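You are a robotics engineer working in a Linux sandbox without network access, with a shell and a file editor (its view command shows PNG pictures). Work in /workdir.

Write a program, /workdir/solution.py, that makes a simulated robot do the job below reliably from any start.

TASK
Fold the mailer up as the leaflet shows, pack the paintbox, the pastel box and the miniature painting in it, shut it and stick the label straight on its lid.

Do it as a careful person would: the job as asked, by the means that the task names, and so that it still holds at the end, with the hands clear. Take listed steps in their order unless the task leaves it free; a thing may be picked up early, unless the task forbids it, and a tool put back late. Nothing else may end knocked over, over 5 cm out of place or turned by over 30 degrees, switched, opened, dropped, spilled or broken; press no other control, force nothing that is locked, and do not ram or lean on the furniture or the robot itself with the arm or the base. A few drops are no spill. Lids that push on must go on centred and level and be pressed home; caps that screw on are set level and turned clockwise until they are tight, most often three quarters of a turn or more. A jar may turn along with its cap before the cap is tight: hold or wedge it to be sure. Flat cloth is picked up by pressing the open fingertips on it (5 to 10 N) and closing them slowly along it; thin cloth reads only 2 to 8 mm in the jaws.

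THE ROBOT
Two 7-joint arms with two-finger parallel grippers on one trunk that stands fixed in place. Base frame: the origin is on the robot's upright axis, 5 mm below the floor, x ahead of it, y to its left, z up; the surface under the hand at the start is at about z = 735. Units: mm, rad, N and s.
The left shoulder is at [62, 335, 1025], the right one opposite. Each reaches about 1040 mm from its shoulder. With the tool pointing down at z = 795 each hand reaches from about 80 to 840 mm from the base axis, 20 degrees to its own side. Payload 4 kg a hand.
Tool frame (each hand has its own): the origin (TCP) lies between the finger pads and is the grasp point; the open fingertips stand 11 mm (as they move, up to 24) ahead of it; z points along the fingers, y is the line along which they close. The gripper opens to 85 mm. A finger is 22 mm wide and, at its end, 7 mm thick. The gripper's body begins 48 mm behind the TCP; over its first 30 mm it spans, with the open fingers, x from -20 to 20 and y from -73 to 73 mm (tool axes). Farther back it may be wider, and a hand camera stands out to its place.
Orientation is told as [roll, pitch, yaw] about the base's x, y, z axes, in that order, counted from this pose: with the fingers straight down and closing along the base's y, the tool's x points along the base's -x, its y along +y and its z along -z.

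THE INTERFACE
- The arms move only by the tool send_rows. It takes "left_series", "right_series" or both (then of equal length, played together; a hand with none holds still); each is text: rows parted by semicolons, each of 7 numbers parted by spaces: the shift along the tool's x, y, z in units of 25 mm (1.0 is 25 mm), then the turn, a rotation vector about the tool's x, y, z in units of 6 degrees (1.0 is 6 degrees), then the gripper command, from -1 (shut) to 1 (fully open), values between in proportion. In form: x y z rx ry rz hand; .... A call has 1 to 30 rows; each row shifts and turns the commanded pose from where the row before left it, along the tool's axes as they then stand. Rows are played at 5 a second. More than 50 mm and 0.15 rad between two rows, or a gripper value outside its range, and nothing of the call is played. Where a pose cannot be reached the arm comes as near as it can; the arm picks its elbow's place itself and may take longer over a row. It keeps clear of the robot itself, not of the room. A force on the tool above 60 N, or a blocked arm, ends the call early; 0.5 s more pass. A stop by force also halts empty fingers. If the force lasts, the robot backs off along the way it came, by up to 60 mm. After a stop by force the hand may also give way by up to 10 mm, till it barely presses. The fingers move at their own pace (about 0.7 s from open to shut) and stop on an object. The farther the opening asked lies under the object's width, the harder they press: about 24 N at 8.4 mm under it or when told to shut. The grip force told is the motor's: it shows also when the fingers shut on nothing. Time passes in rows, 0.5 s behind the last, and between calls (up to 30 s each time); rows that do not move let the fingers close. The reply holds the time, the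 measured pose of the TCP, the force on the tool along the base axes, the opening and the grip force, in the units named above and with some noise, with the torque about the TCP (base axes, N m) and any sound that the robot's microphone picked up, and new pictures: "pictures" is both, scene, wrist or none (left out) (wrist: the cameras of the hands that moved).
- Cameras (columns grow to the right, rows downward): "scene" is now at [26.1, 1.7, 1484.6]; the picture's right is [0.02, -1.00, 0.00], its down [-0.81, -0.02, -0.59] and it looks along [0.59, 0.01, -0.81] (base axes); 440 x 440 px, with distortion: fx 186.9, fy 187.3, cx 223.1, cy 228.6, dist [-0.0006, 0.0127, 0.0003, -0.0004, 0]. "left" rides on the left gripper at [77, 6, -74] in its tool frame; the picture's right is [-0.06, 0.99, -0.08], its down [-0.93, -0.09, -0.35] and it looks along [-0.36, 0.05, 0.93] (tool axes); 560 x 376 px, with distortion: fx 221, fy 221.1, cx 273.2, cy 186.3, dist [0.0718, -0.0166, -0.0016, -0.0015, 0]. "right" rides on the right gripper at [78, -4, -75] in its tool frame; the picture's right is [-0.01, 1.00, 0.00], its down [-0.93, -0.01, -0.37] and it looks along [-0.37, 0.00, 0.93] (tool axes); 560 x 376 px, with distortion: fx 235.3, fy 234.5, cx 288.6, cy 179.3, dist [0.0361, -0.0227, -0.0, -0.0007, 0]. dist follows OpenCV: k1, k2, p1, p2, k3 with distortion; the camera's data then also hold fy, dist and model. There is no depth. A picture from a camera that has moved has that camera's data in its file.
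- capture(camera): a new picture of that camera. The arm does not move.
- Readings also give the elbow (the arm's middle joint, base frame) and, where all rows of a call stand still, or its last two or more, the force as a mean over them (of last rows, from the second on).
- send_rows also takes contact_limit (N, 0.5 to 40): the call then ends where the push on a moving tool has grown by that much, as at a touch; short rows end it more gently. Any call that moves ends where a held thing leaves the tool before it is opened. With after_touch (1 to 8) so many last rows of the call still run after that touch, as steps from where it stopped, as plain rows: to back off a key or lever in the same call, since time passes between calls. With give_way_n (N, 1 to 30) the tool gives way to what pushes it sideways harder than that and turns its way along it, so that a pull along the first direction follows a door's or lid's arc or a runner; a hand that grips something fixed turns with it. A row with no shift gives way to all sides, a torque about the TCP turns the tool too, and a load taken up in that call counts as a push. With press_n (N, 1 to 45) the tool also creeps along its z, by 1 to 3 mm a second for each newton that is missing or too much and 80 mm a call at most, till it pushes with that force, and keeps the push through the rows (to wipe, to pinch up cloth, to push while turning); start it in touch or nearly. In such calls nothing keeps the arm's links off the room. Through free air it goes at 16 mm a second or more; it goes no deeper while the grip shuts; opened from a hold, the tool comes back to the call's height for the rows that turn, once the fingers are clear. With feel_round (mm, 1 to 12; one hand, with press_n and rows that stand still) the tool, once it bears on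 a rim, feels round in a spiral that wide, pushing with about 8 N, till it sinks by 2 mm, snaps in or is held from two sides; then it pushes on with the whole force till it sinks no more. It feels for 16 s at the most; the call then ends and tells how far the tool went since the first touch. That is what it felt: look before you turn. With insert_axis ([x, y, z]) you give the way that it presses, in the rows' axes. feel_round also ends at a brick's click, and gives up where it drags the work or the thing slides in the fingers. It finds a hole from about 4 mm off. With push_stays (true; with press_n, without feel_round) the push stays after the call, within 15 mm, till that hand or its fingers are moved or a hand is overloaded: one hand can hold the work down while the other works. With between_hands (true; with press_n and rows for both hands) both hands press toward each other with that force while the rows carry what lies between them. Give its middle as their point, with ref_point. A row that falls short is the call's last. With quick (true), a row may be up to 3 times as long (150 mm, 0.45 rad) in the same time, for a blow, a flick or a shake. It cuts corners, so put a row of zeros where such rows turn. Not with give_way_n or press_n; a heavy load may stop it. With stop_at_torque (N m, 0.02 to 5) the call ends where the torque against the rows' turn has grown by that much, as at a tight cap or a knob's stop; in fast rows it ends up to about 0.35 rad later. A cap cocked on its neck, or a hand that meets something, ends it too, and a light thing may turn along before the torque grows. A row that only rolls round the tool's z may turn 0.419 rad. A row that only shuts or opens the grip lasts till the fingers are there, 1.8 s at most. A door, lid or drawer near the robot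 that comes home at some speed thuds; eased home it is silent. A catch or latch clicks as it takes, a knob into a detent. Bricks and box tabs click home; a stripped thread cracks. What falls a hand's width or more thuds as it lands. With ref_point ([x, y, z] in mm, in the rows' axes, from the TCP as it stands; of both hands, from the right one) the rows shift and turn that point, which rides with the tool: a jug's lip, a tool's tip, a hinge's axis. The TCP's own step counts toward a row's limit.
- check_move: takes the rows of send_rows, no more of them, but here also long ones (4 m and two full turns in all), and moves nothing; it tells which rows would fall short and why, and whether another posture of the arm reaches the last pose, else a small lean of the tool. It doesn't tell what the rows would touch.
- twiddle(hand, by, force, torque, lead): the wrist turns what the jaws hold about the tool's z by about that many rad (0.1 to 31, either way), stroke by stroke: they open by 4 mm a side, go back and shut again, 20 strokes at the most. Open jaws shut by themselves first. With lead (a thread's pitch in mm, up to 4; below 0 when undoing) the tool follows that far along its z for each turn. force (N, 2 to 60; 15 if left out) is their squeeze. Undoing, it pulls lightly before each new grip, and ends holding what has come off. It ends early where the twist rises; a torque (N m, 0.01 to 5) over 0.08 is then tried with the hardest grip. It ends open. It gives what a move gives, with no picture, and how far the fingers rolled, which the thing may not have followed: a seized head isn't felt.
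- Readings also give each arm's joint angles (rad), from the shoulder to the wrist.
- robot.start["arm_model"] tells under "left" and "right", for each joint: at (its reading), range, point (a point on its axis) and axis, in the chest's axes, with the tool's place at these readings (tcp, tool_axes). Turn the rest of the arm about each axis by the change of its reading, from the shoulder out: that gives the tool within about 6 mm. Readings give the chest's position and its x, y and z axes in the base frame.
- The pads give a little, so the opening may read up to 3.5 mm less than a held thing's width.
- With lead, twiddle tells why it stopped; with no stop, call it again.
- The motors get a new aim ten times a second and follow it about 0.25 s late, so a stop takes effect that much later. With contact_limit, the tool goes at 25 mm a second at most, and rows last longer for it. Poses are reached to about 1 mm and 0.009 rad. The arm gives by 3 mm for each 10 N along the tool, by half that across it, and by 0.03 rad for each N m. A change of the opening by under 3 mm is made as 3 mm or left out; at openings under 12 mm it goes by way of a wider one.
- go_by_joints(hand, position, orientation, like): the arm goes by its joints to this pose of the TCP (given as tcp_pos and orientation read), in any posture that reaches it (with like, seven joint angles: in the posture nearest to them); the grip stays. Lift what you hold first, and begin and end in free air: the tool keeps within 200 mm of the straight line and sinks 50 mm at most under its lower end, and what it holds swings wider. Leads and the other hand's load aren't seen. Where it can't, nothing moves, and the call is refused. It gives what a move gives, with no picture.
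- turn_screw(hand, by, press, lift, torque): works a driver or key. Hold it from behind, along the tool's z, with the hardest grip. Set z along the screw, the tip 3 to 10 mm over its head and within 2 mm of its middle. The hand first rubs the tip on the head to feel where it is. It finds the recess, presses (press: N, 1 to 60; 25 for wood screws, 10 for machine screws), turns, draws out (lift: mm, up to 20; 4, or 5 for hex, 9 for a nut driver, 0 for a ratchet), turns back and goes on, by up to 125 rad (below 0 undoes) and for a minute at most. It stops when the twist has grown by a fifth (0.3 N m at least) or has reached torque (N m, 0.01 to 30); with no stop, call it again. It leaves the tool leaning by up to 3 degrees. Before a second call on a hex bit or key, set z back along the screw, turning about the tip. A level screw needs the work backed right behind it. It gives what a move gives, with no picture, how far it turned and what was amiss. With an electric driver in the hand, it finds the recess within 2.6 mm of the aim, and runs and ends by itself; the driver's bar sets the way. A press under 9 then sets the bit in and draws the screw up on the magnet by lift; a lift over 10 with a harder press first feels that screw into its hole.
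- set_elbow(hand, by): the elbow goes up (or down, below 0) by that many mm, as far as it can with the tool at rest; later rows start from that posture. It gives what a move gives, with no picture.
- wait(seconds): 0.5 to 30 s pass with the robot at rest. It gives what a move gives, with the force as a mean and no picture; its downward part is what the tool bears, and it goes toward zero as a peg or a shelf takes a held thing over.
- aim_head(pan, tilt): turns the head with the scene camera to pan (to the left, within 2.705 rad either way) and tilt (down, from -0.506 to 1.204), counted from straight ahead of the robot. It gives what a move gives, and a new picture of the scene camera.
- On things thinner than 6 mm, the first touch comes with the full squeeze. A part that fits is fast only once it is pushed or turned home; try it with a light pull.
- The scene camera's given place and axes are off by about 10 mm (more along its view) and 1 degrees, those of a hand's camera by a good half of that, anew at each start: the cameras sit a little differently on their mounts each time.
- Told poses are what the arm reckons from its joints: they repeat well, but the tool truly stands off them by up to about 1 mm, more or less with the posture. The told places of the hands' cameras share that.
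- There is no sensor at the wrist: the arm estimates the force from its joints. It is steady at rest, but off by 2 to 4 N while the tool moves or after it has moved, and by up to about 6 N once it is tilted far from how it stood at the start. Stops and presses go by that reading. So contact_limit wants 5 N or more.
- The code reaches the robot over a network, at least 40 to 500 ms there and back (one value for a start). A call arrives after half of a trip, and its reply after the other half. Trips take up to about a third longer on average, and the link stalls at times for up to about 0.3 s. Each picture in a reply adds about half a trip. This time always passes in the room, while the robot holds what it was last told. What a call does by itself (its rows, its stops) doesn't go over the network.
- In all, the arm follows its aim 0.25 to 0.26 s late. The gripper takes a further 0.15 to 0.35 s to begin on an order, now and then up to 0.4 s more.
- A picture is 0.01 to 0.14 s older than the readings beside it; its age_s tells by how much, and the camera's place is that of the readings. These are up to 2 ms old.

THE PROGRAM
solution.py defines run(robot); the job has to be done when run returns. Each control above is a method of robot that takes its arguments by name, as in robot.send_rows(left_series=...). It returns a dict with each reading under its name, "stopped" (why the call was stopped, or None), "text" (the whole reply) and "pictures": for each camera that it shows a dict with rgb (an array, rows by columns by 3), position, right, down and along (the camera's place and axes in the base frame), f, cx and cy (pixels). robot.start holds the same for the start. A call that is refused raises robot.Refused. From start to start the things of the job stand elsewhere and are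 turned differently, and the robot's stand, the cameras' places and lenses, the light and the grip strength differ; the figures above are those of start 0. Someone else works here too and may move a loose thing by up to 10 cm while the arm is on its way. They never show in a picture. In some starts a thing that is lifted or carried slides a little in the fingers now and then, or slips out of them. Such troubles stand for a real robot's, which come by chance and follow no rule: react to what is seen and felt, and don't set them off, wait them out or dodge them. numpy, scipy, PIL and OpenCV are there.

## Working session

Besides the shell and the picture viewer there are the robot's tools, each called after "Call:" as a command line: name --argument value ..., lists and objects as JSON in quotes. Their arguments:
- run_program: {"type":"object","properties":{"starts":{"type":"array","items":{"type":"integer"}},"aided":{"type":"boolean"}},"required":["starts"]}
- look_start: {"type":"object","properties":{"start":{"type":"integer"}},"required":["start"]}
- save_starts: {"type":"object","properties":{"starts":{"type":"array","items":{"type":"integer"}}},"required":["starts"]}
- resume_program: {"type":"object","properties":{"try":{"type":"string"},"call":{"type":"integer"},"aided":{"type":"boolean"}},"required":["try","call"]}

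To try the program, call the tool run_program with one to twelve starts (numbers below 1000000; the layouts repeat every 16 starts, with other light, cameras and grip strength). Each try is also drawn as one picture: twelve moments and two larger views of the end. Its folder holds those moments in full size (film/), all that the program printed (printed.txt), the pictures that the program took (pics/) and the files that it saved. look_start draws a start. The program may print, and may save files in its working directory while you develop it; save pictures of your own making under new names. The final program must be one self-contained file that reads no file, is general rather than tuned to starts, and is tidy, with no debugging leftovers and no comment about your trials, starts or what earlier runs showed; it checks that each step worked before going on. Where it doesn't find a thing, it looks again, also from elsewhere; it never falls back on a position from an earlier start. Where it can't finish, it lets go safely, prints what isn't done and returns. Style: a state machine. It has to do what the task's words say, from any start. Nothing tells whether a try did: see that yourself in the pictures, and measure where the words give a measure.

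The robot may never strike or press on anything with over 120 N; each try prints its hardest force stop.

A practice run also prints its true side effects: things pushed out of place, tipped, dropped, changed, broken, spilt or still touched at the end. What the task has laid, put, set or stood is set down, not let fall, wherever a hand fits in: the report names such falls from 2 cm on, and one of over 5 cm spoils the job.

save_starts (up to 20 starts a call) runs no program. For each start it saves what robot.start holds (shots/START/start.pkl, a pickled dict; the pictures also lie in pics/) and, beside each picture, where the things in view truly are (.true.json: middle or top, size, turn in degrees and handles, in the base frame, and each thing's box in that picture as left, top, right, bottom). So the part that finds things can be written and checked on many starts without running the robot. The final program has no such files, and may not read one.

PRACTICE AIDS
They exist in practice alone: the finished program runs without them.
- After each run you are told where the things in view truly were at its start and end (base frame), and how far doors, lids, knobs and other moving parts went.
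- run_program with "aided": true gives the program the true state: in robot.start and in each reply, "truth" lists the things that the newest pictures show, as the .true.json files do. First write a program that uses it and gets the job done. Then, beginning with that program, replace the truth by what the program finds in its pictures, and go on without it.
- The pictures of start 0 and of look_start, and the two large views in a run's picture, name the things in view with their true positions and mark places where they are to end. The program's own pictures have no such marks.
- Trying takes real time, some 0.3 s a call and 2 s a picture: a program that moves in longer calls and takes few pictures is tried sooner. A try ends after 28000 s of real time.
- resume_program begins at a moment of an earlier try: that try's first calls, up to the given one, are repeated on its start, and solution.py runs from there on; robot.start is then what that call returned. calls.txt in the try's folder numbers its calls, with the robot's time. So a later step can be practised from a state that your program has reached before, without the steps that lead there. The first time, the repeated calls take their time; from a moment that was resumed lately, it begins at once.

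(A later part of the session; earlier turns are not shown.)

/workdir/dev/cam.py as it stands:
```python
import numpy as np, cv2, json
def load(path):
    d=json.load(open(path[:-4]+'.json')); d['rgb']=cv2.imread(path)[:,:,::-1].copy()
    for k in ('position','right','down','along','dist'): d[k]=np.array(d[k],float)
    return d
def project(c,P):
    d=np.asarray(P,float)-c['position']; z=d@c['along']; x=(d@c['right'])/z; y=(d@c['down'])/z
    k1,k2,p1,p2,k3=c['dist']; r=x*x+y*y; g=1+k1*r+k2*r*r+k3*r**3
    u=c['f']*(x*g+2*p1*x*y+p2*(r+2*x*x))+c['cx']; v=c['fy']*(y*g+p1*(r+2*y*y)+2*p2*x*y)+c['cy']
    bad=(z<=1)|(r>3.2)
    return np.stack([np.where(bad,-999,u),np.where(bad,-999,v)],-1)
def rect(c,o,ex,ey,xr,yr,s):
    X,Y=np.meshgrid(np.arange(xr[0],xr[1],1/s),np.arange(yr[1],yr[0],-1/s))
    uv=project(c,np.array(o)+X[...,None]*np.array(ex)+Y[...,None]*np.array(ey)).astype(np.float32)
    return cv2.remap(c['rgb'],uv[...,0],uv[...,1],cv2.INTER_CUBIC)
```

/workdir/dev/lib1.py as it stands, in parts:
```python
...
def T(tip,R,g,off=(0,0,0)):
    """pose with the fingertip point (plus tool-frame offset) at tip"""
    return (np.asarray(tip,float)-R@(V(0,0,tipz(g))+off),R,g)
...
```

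View /workdir/pics/b.png

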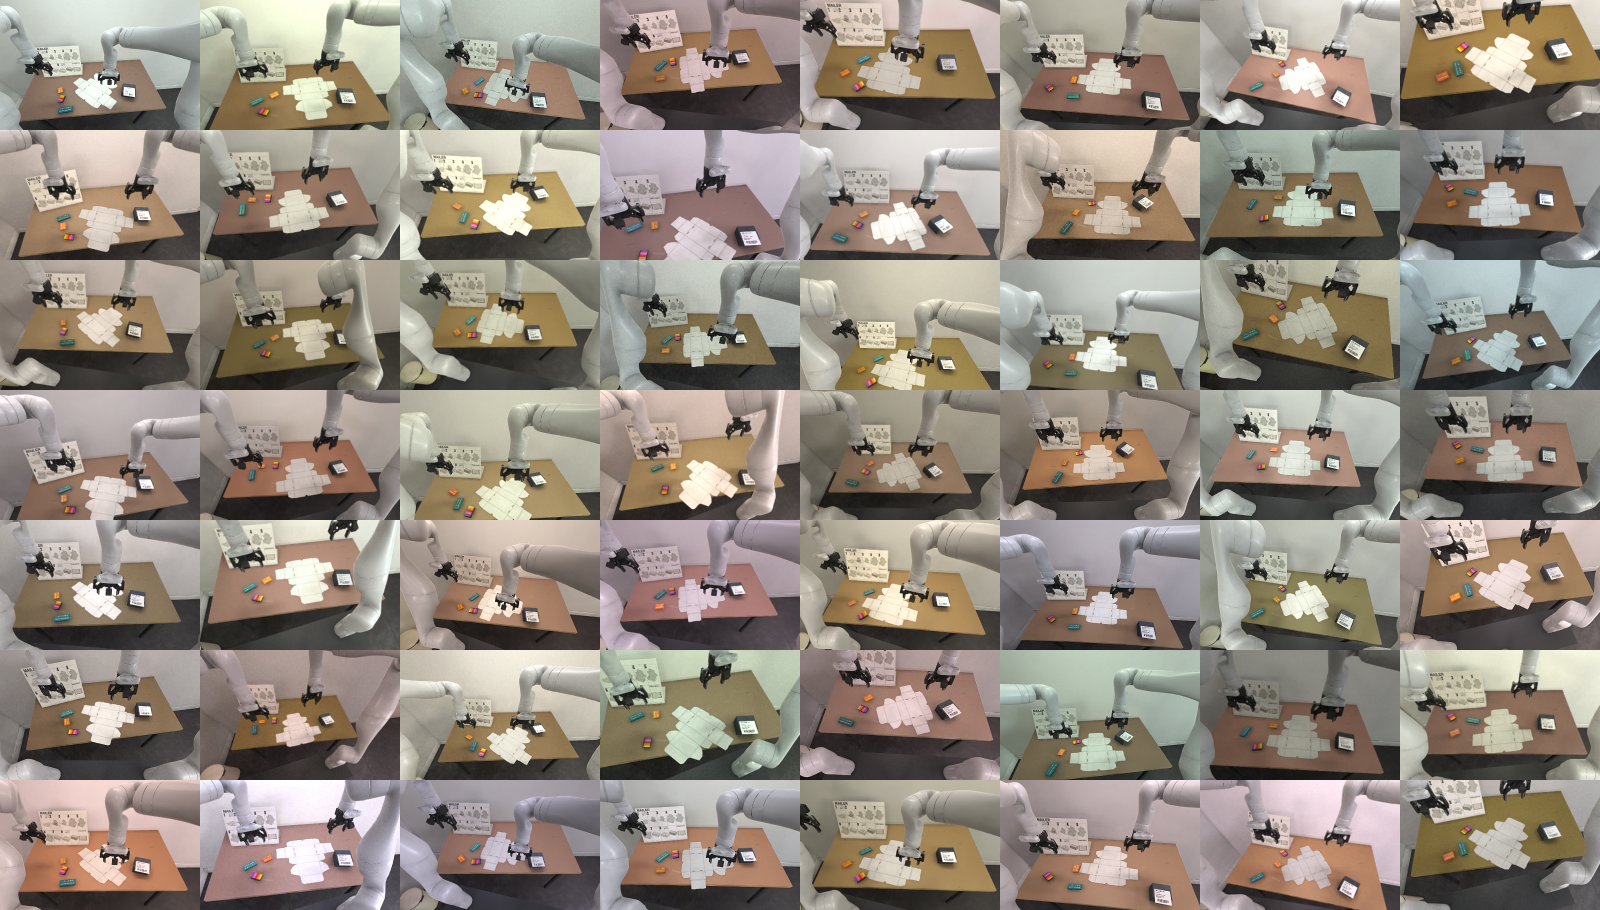

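View /workdir/pics/c.png

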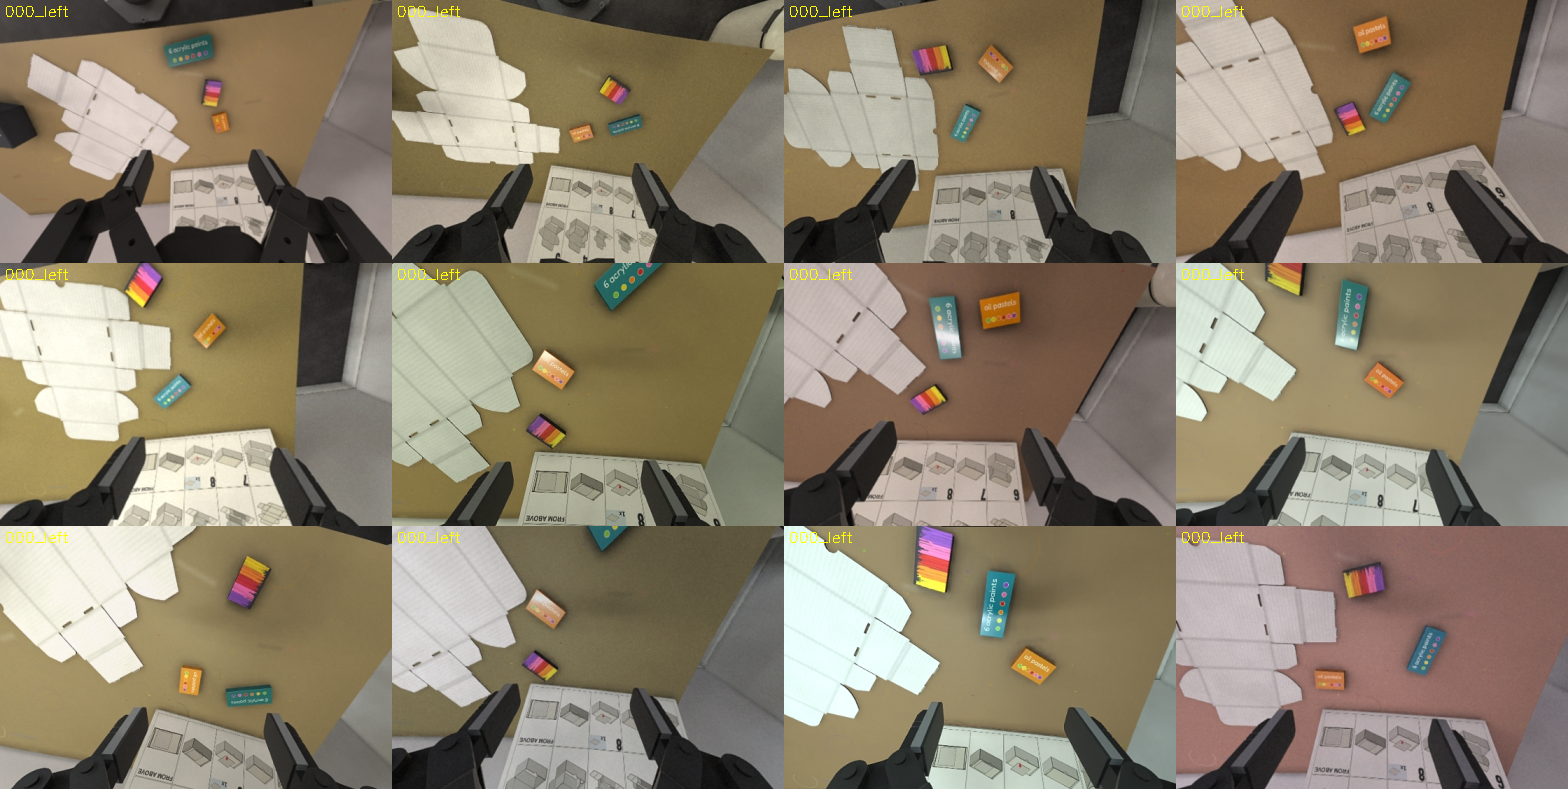

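```bash
cd /workdir; python3 - <<'E'
import pickle,numpy as np,json
from scipy.spatial.transform import Rotation as Rot
np.set_printoptions(precision=2,suppress=True,linewidth=200)
R0=np.diag([-1.,1,-1]); A=[];S=[];C=[];Q=[]
for n in range(56):
    s=pickle.load(open(f'shots/{n}/start.pkl','rb'))
    for h in ('left','right'):
        c=s['pictures'][h]; R=Rot.from_euler('xyz',s[h+'_orientation']).as_matrix()@R0
        A.append([*(R.T@(c['position']-s[h+'_tcp_pos'])),*(R.T@c['along']),(R.T@c['right'])[0],c['f'],*c['dist'][:2],*c['rgb'].shape[:2]])
        assert c.get('model')=='radial',c.get('model')
    c=s['pictures']['scene']; S.append([*c['position'],c['f'],*s['head pan, tilt'],*c['dist'][:2],*c['rgb'].shape[:2]]); assert c.get('model')=='radial'
    t=json.load(open(f'shots/{n}/pics/000_scene.true.json'))['things']
    C.append([*s['chest position'],*np.ravel(s['chest axes'])[[1,2,5]],[x for x in t if x['name']=='mailer'][0]['foot_top_z'][0],*s['arm_model']['left']['point'][0]])
    Q.append(s['left_joint angles']+s['right_joint angles'])
for M in (A,S,C,Q): M=np.array(M); print(M.min(0),M.mean(0),M.max(0),sep='\n'); print()
print(np.array(A)[[30,31]])
E
python3 - <<'E'
import cv2,numpy as np
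a=cv2.imread('/workdir/shots/22/pics/000_left.png')[250:376,170:470][::-1,::-1]
b=cv2.imread('/workdir/shots/46/pics/000_left.png')[250:376,170:470][::-1,::-1]
cv2.imwrite('/workdir/pics/b.png',cv2.resize(np.vstack([a,b]),None,fx=4,fy=4,interpolation=cv2.INTER_CUBIC))
E
```

```text
[ 72.4   -6.5  -80.27  -0.51  -0.07   0.86  -0.11 189.6    0.03  -0.05 376.   560.  ]
[ 79.8    0.99 -76.56  -0.43   0.01   0.9    0.01 221.5    0.07  -0.02 376.   560.  ]
[ 86.1    8.44 -71.5   -0.35   0.07   0.94   0.1  254.1    0.1    0.01 376.   560.  ]

[   3.9   -32.6  1465.9   159.5    -0.39    0.79   -0.03   -0.03  440.    440.  ]
[  19.38    0.55 1479.59  201.98    0.      1.01    0.01   -0.    440.    440.  ]
[  35.3    28.   1498.2   258.4     0.35    1.2     0.05    0.02  440.    440.  ]

[  -0.2   -0.3 1024.5   -0.     0.     0.   720.    60.   330.  -128.4]
[   0.03   -0.   1024.79    0.      0.      0.    727.77   60.    330.   -128.4 ]
[   0.2    0.2 1025.1    0.     0.     0.   740.    60.   330.  -128.4]

[-0.97  0.24 -1.41  1.2  -0.67  1.19 -2.78 -0.81  0.32 -1.48  1.   -0.6   1.15 -2.53]
[-0.03  0.49 -0.07  1.46  0.04  1.36  0.18  0.18  0.5  -0.45  1.4   0.21  1.39  2.06]
[0.7  0.75 1.26 1.67 0.68 1.59 2.95 0.93 0.65 1.33 1.64 0.64 1.54 2.53]

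[[ 74.7    2.5  -75.7   -0.48  -0.04   0.88   0.05 219.1    0.09  -0.04 376.   560.  ]
 [ 79.3    0.4  -78.4   -0.38  -0.02   0.92  -0.05 193.3    0.09  -0.01 376.   560.  ]]
```

View /workdir/pics/b.png

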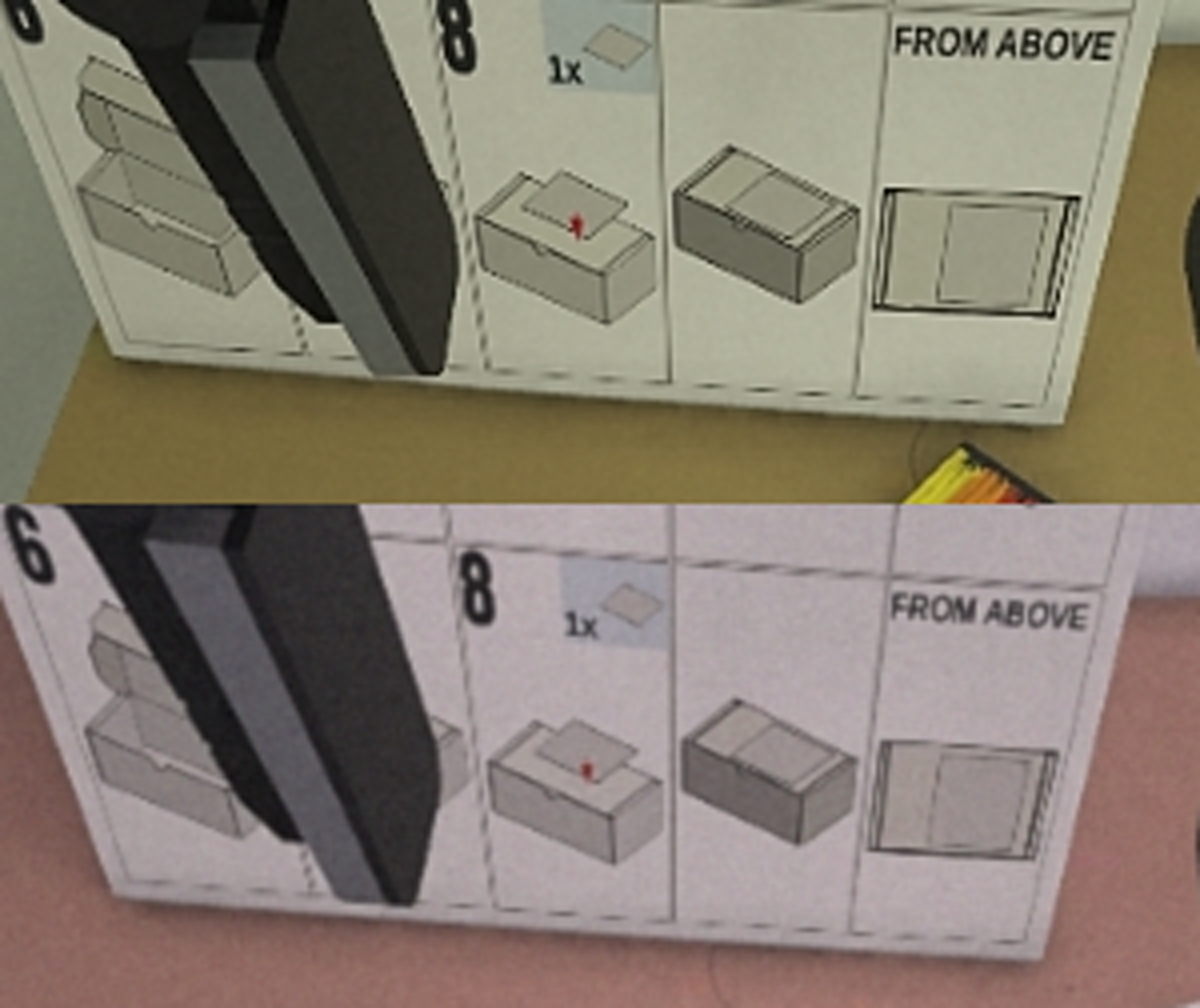

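```bash
cd /workdir
python3 - <<'E'
import sys; sys.path.insert(0,'dev')
from cam import *
ims=[]
for n in (9,11,15,27,41,43,1,2):
    c=load(f'shots/{n}/pics/000_scene.png')
    im=rect(c,(0,0,5),(0,-1,0),(1,0,0),(-1700,1500),(-500,1400),0.125)[:,:,::-1].copy()
    for y in range(-1500,1501,500): cv2.line(im,(int((y+1700)/8),0),(int((y+1700)/8),300),(255,255,0),1)
    for x in range(0,1001,500): cv2.line(im,(0,int((1400-x)/8)),(500,int((1400-x)/8)),(255,255,0),1)
    ims.append(np.vstack([im,cv2.resize(c['rgb'][:,:,::-1],(400,400))]))
cv2.imwrite('pics/b.png',np.vstack([np.hstack(ims[:4]),np.hstack(ims[4:])]))
E
```

```text
(no output)
```

View /workdir/pics/b.png

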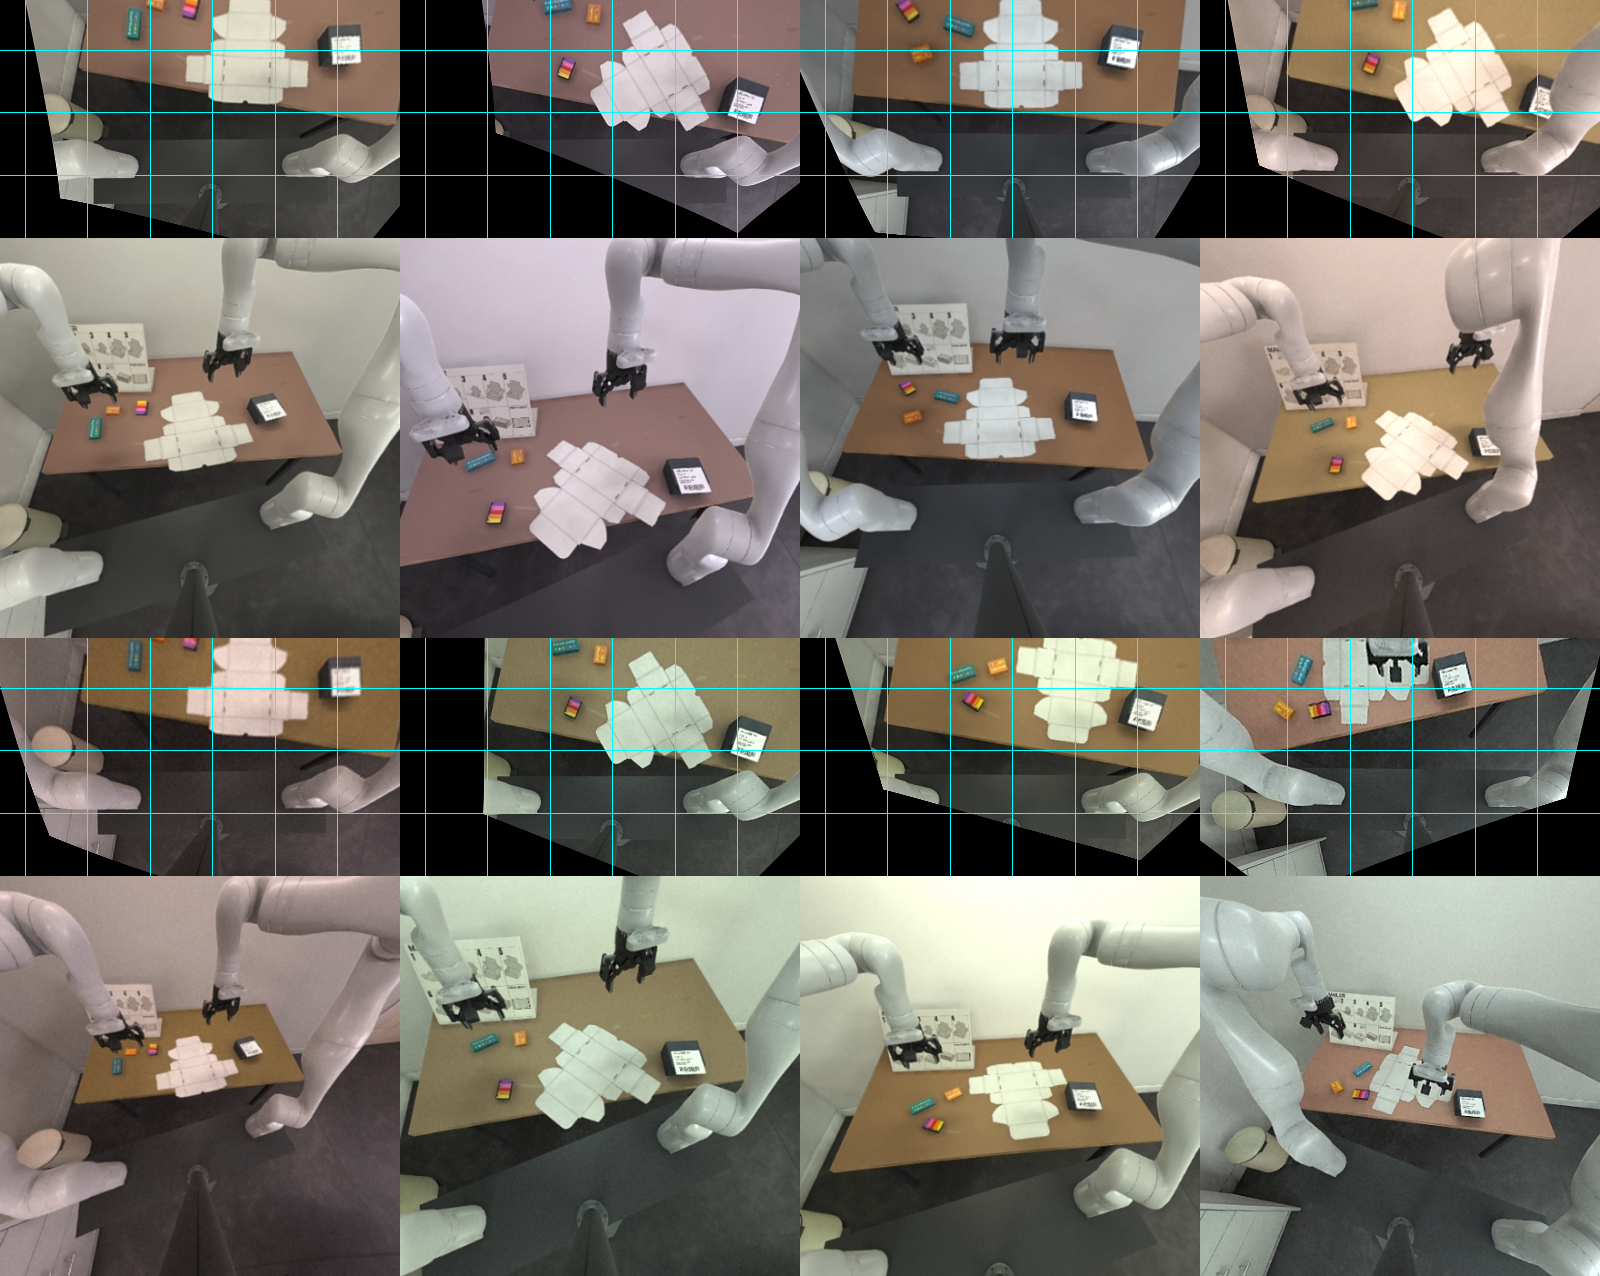

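```bash
cd /workdir && ls && ls dev && cat dev/lib1.py
```

```text
dev
pics
runs
shots
solution.py
start0
t1.py
t2.py
t3.py
t4.py
t5.py
t6.py
cam.py
crop.py
dry.py
fake.py
jt.py
kin.py
lg.sh
lib0.py
lib1.py
mk.sh
mont.py
steps.py
import numpy as np, cv2, pickle, json, time
from scipy.spatial.transform import Rotation as Rot
np.set_printoptions(precision=1,suppress=True,linewidth=200)
R0 = np.diag([-1., 1., -1.])
rad=np.radians
def sind(a): return np.sin(np.radians(a))
def cosd(a): return np.cos(np.radians(a))
def ori2R(o): return Rot.from_euler('xyz', o).as_matrix() @ R0
def R2ori(R): return Rot.from_matrix(R @ R0.T).as_euler('xyz')
def V(*a): return np.array(a,float)
def unit(v): v=np.asarray(v,float); return v/np.linalg.norm(v)
def rot(axis,deg): return Rot.from_rotvec(unit(axis)*np.radians(deg)).as_matrix()
X,Y,Z=np.eye(3)
def frame(z, x):
    z=unit(z); x=np.asarray(x,float); x=unit(x-z*(x@z)); return np.column_stack([x,np.cross(z,x),z])
def tipz(g): return np.sqrt(57.5**2-(g/2-5.7)**2)-33.2
LOG=open('log.txt','w'); DATA=open('data.txt','w')
def log(*a): print(*a,file=LOG,flush=True)
ARM={'left': {'at': [-0.49096, 0.66392, -0.98245, 1.4029, 0.55117, 1.36397, 2.63876], 'range': [[-3.05433, 3.05433], [-2.19911, 2.19911], [-3.05433, 3.05433], [0.03491, 2.53073], [-3.05433, 3.05433], [-2.04204, 2.04204], [-3.05433, 3.05433]], 'point': [[60.0, 330.0, -128.4], [57.5, 334.7, 0.0], [168.8, 401.5, 165.7], [281.1, 457.5, 334.6], [457.8, 354.1, 295.1], [548.6, 304.0, 273.3], [548.5, 303.9, 105.8]], 'axis': [[0.0, 0.0, -1.0], [-0.4714, 0.8819, 0.0], [0.5435, 0.2905, 0.7875], [0.3161, 0.7983, -0.5126], [0.8575, -0.4716, -0.2056], [0.4818, 0.8763, -0.0002], [-0.0002, -0.0001, -1.0]], 'slides': [False, False, False, False, False, False, False], 'tcp': [548.4, 303.9, -36.2], 'tool_axes':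 [[-1.0, -0.0001, 0.0002], [-0.0001, 1.0, -0.0001], [-0.0002, -0.0001, -1.0]]}, 'right': {'at': [0.3913, 0.41661, -0.31206, 1.26885, 0.12514, 1.47463, 2.45114], 'range': [[-3.05433, 3.05433], [-2.19911, 2.19911], [-3.05433, 3.05433], [0.03491, 2.53073], [-3.05433, 3.05433], [-2.04204, 2.04204], [-3.05433, 3.05433]], 'point': [[60.0, -330.0, -128.4], [62.1, -335.0, 0.0], [143.2, -308.4, 192.4], [217.9, -271.0, 385.6], [373.9, -134.0, 366.4], [455.1, -66.7, 356.2], [455.0, -66.6, 188.8]], 'axis': [[0.0, 0.0, 1.0], [-0.3815, 0.9244, 0.0], [-0.3741, -0.1544, -0.9145], [-0.6225, 0.7727, 0.1242], [-0.7676, -0.6338, 0.0958], [-0.6367, 0.7711, -0.0001], [-0.0002, 0.0, 1.0]], 'slides': [False, False, False, False, False, False, False], 'tcp': [455.1, -66.6, 46.7], 'tool_axes': [[-1.0, 0.0002, -0.0002], [0.0002, 1.0, 0.0], [0.0002, 0.0, -1.0]]}}
class Bot:
    """poses in the work frame (s.o, s.W); pose=(tcp,R,g)"""
    def __init__(s, robot):
        s.r=robot; s.last=robot.start; s.o=np.zeros(3); s.W=np.eye(3); s.cmd={}; s.th={}; s.ncall=0; s.all=False
        if STATE: s.last=STATE['last']
        for h in ('left','right'): s.cmd[h]=(np.array(s.last[h+'_tcp_pos'],float), ori2R(s.last[h+'_orientation']), min(85,s.last[h+'_opening']))
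        if STATE: s.o=np.array(STATE['o']); s.W=np.array(STATE['W']); s.ncall=STATE['n']; s.cmd={h:(np.array(c[0]),np.array(c[1]),c[2]) for h,c in STATE['cmd'].items()}
        s.note(robot.start)
    def note(s,r):
        s.new={t['name']:t for t in r.get('truth',[])}; s.th.update(s.new)
    def truthframe(s):
        m=s.th['mailer']; s.o=V(m['centre'][0],m['centre'][1],s.o[2] or m['foot_top_z'][0]); s.W=rot(Z,m['yaw'])
    def at(s,h): p,R,g=s.cmd[h]; return s.W.T@(p-s.o), s.W.T@R, g
    def meas(s,h): return s.W.T@(np.array(s.last[h+'_tcp_pos'])-s.o), s.W.T@ori2R(s.last[h+'_orientation'])
    def tip(s,h): p,R=s.meas(h); return p+R[:,2]*tipz(s.last[h+'_opening'])
    def force(s,h): return s.W.T@np.array(s.last.get(h+'_mean force',s.last[h+'_force']))
    def save(s): print(json.dumps(dict(n=s.ncall,o=s.o.tolist(),W=s.W.tolist(),cmd={h:[c[0].tolist(),c[1].tolist(),float(c[2])] for h,c in s.cmd.items()},last={k:v for k,v in s.last.items() if k.startswith(('left_','right_')) or k=='t'})),file=DATA,flush=True)
    def go(s,*a,**k):
        r=s.go_(*a,**k); s.save(); return r
    def go_(s,left=None,right=None,step=45,rstep=0.14,settle=0,**kw):
        ways={h:(w if isinstance(w,list) else [w]) for h,w in (('left',left),('right',right)) if w is not None}
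        K=max(len(w) for w in ways.values()); seq={h:[s.cmd[h]] for h in ways}
        for k in range(K):
            tg={}
            for h,w in ways.items():
                p,R,g=w[min(k,len(w)-1)]; a=seq[h][-1]
                tg[h]=(a[0] if p is None else s.o+s.W@np.asarray(p,float), a[1] if R is None else s.W@R, a[2] if g is None else g)
            rv={h:Rot.from_matrix(seq[h][-1][1].T@tg[h][1]).as_rotvec() for h in ways}
            n=int(max(max(1,np.ceil(np.linalg.norm(tg[h][0]-seq[h][-1][0])/step),np.ceil(np.linalg.norm(rv[h])/rstep)) for h in ways))
            for h in ways:
                a=seq[h][-1]
                for i in range(1,n+1): seq[h].append((a[0]+(tg[h][0]-a[0])*i/n, a[1]@Rot.from_rotvec(rv[h]*i/n).as_matrix(), a[2]+(tg[h][2]-a[2])*i/n))
        for h in ways: seq[h]+= [seq[h][-1]]*settle
        N=len(next(iter(seq.values())))-1
        k=-30
        while k+30<N:
            k+=30; arg={}
            for h in ways:
                q=seq[h][k:k+31]
                arg[h+'_series']=';'.join(' '.join('%.6f'%v for v in (*(a[1].T@(b[0]-a[0])/25),*(Rot.from_matrix(a[1].T@b[1]).as_rotvec()/rad(6)),np.clip(b[2]/42.5-1,-1,1))) for a,b in zip(q,q[1:]))
            s.last=s.r.send_rows(**arg,**kw); s.note(s.last); s.ncall+=1
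            for h in ways: s.cmd[h]=seq[h][min(k+30,N)]
            extra=[l for l in s.last['text'].split('\n') if not l.startswith(('t:','left_','right_','chest','head')) and 'joints allow' not in l]
            extra=[e for e in extra if 'as much as was asked' not in e and 'stops so far' not in e]
            if extra: log('   #',s.ncall,extra)
            if s.last['stopped'] and 'held thing left' in s.last['stopped']:
                k+=int(s.last['stopped'].split('row ')[1].split()[0].strip(':'))-1
                for h in s.cmd:
                    if h not in ways: ways[h]=1; seq[h]=[s.cmd[h]]*(N+1)
                    seq[h][k]=s.cmd[h]=(np.array(s.last[h+'_tcp_pos']),ori2R(s.last[h+'_orientation']),seq[h][k][2])
                k-=30
            elif s.last['stopped']:
                for h in s.cmd:
                    if h not in ways and 'lies on the row' not in s.last['stopped']: s.cmd[h]=(np.array(s.last[h+'_tcp_pos']),ori2R(s.last[h+'_orientation']),s.cmd[h][2])
                for h in ways:
                    m=np.array(s.last[h+'_tcp_pos']); q=seq[h][k:k+31]; best=None
                    for a,b in zip(q,q[1:]):
                        d=b[0]-a[0]; t=np.clip((m-a[0])@d/max(d@d,1e-9),0,1); c=a[0]+t*d; e=np.linalg.norm(c-m)
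                        if best is None or e<best[0]: best=(e,c,a[1]@Rot.from_rotvec(Rot.from_matrix(a[1].T@b[1]).as_rotvec()*t).as_matrix(),b[2])
                    s.cmd[h]=best[1:] if 'lies on the row' in s.last['stopped'] else (m,ori2R(s.last[h+'_orientation']),best[3])
                return False
            for h in ways:
                if h+' hand out of reach' in s.last['text']:
                    s.cmd[h]=(np.array(s.last[h+'_tcp_pos']),ori2R(s.last[h+'_orientation']),s.cmd[h][2]); s.save(); raise SystemExit
        return True
    def comp(s,h):
        m=ARM[h]; R=np.eye(3); t=np.zeros(3); P=[];A=[]
        for p,a,d in zip(np.array(m['point']),np.array(m['axis']),np.array(s.last[h+'_joint angles'])-m['at']):
            P.append(R@p+t); A.append(R@a); S=Rot.from_rotvec(a*d).as_matrix(); t=t+R@(p-S@p); R=R@S
        J=np.cross(A,R@m['tcp']+t-np.array(P)).T; Q=s.cmd[h][1]
        return s.W.T@(J@np.diag([1/1.1e6]*4+[1/5.7e5]*3)@J.T+Q@np.diag([.17,.17,.3])@Q.T)@s.W
    def do(s,h,w,**kw): return s.go(**{h:w},**kw)
    def by(s,h,d,g=None,**kw): return s.do(h,(s.at(h)[0]+d,None,g),**kw)
    def snap(s,cam):
        r=s.r.capture(camera=cam); s.note(r); s.ncall+=1; s.save(); return r['pictures'][cam]
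    def show(s,tag,h=None,cam=None):
        if cam: s.snap(cam)
        t='%s #%d t%.0f'%(tag,s.ncall,s.last['t'])
        for k in ([h] if h else ['left','right']): t+=' %s tip%s err%s F%s g%.1f'%(k[0],s.tip(k),s.meas(k)[0]-s.at(k)[0],s.force(k),s.last[k+'_opening'])
        if cam:
            t+='\n     '+' '.join('%s=%.1f'%(''.join(w[0] for w in n.split()[1:]).upper(),v['now']) for n,v in sorted(s.new.items()) if 'now' in v and (abs(v['now'])>0.6 or s.all))
            if 'mailer' in s.new: m=s.new['mailer']; t+=' | %s %d %d'%((s.W.T@(m['centre']-s.o)).round().astype(int),m['yaw'],m['tilt'])
        log(t)
def T(tip,R,g,off=(0,0,0)):
    """pose with the fingertip point (plus tool-frame offset) at tip"""
    return (np.asarray(tip,float)-R@(V(0,0,tipz(g))+off),R,g)
def wait(b,t):
    while t>0: b.last=b.r.wait(seconds=min(t,30)); t-=30; b.ncall+=1; b.save()
```

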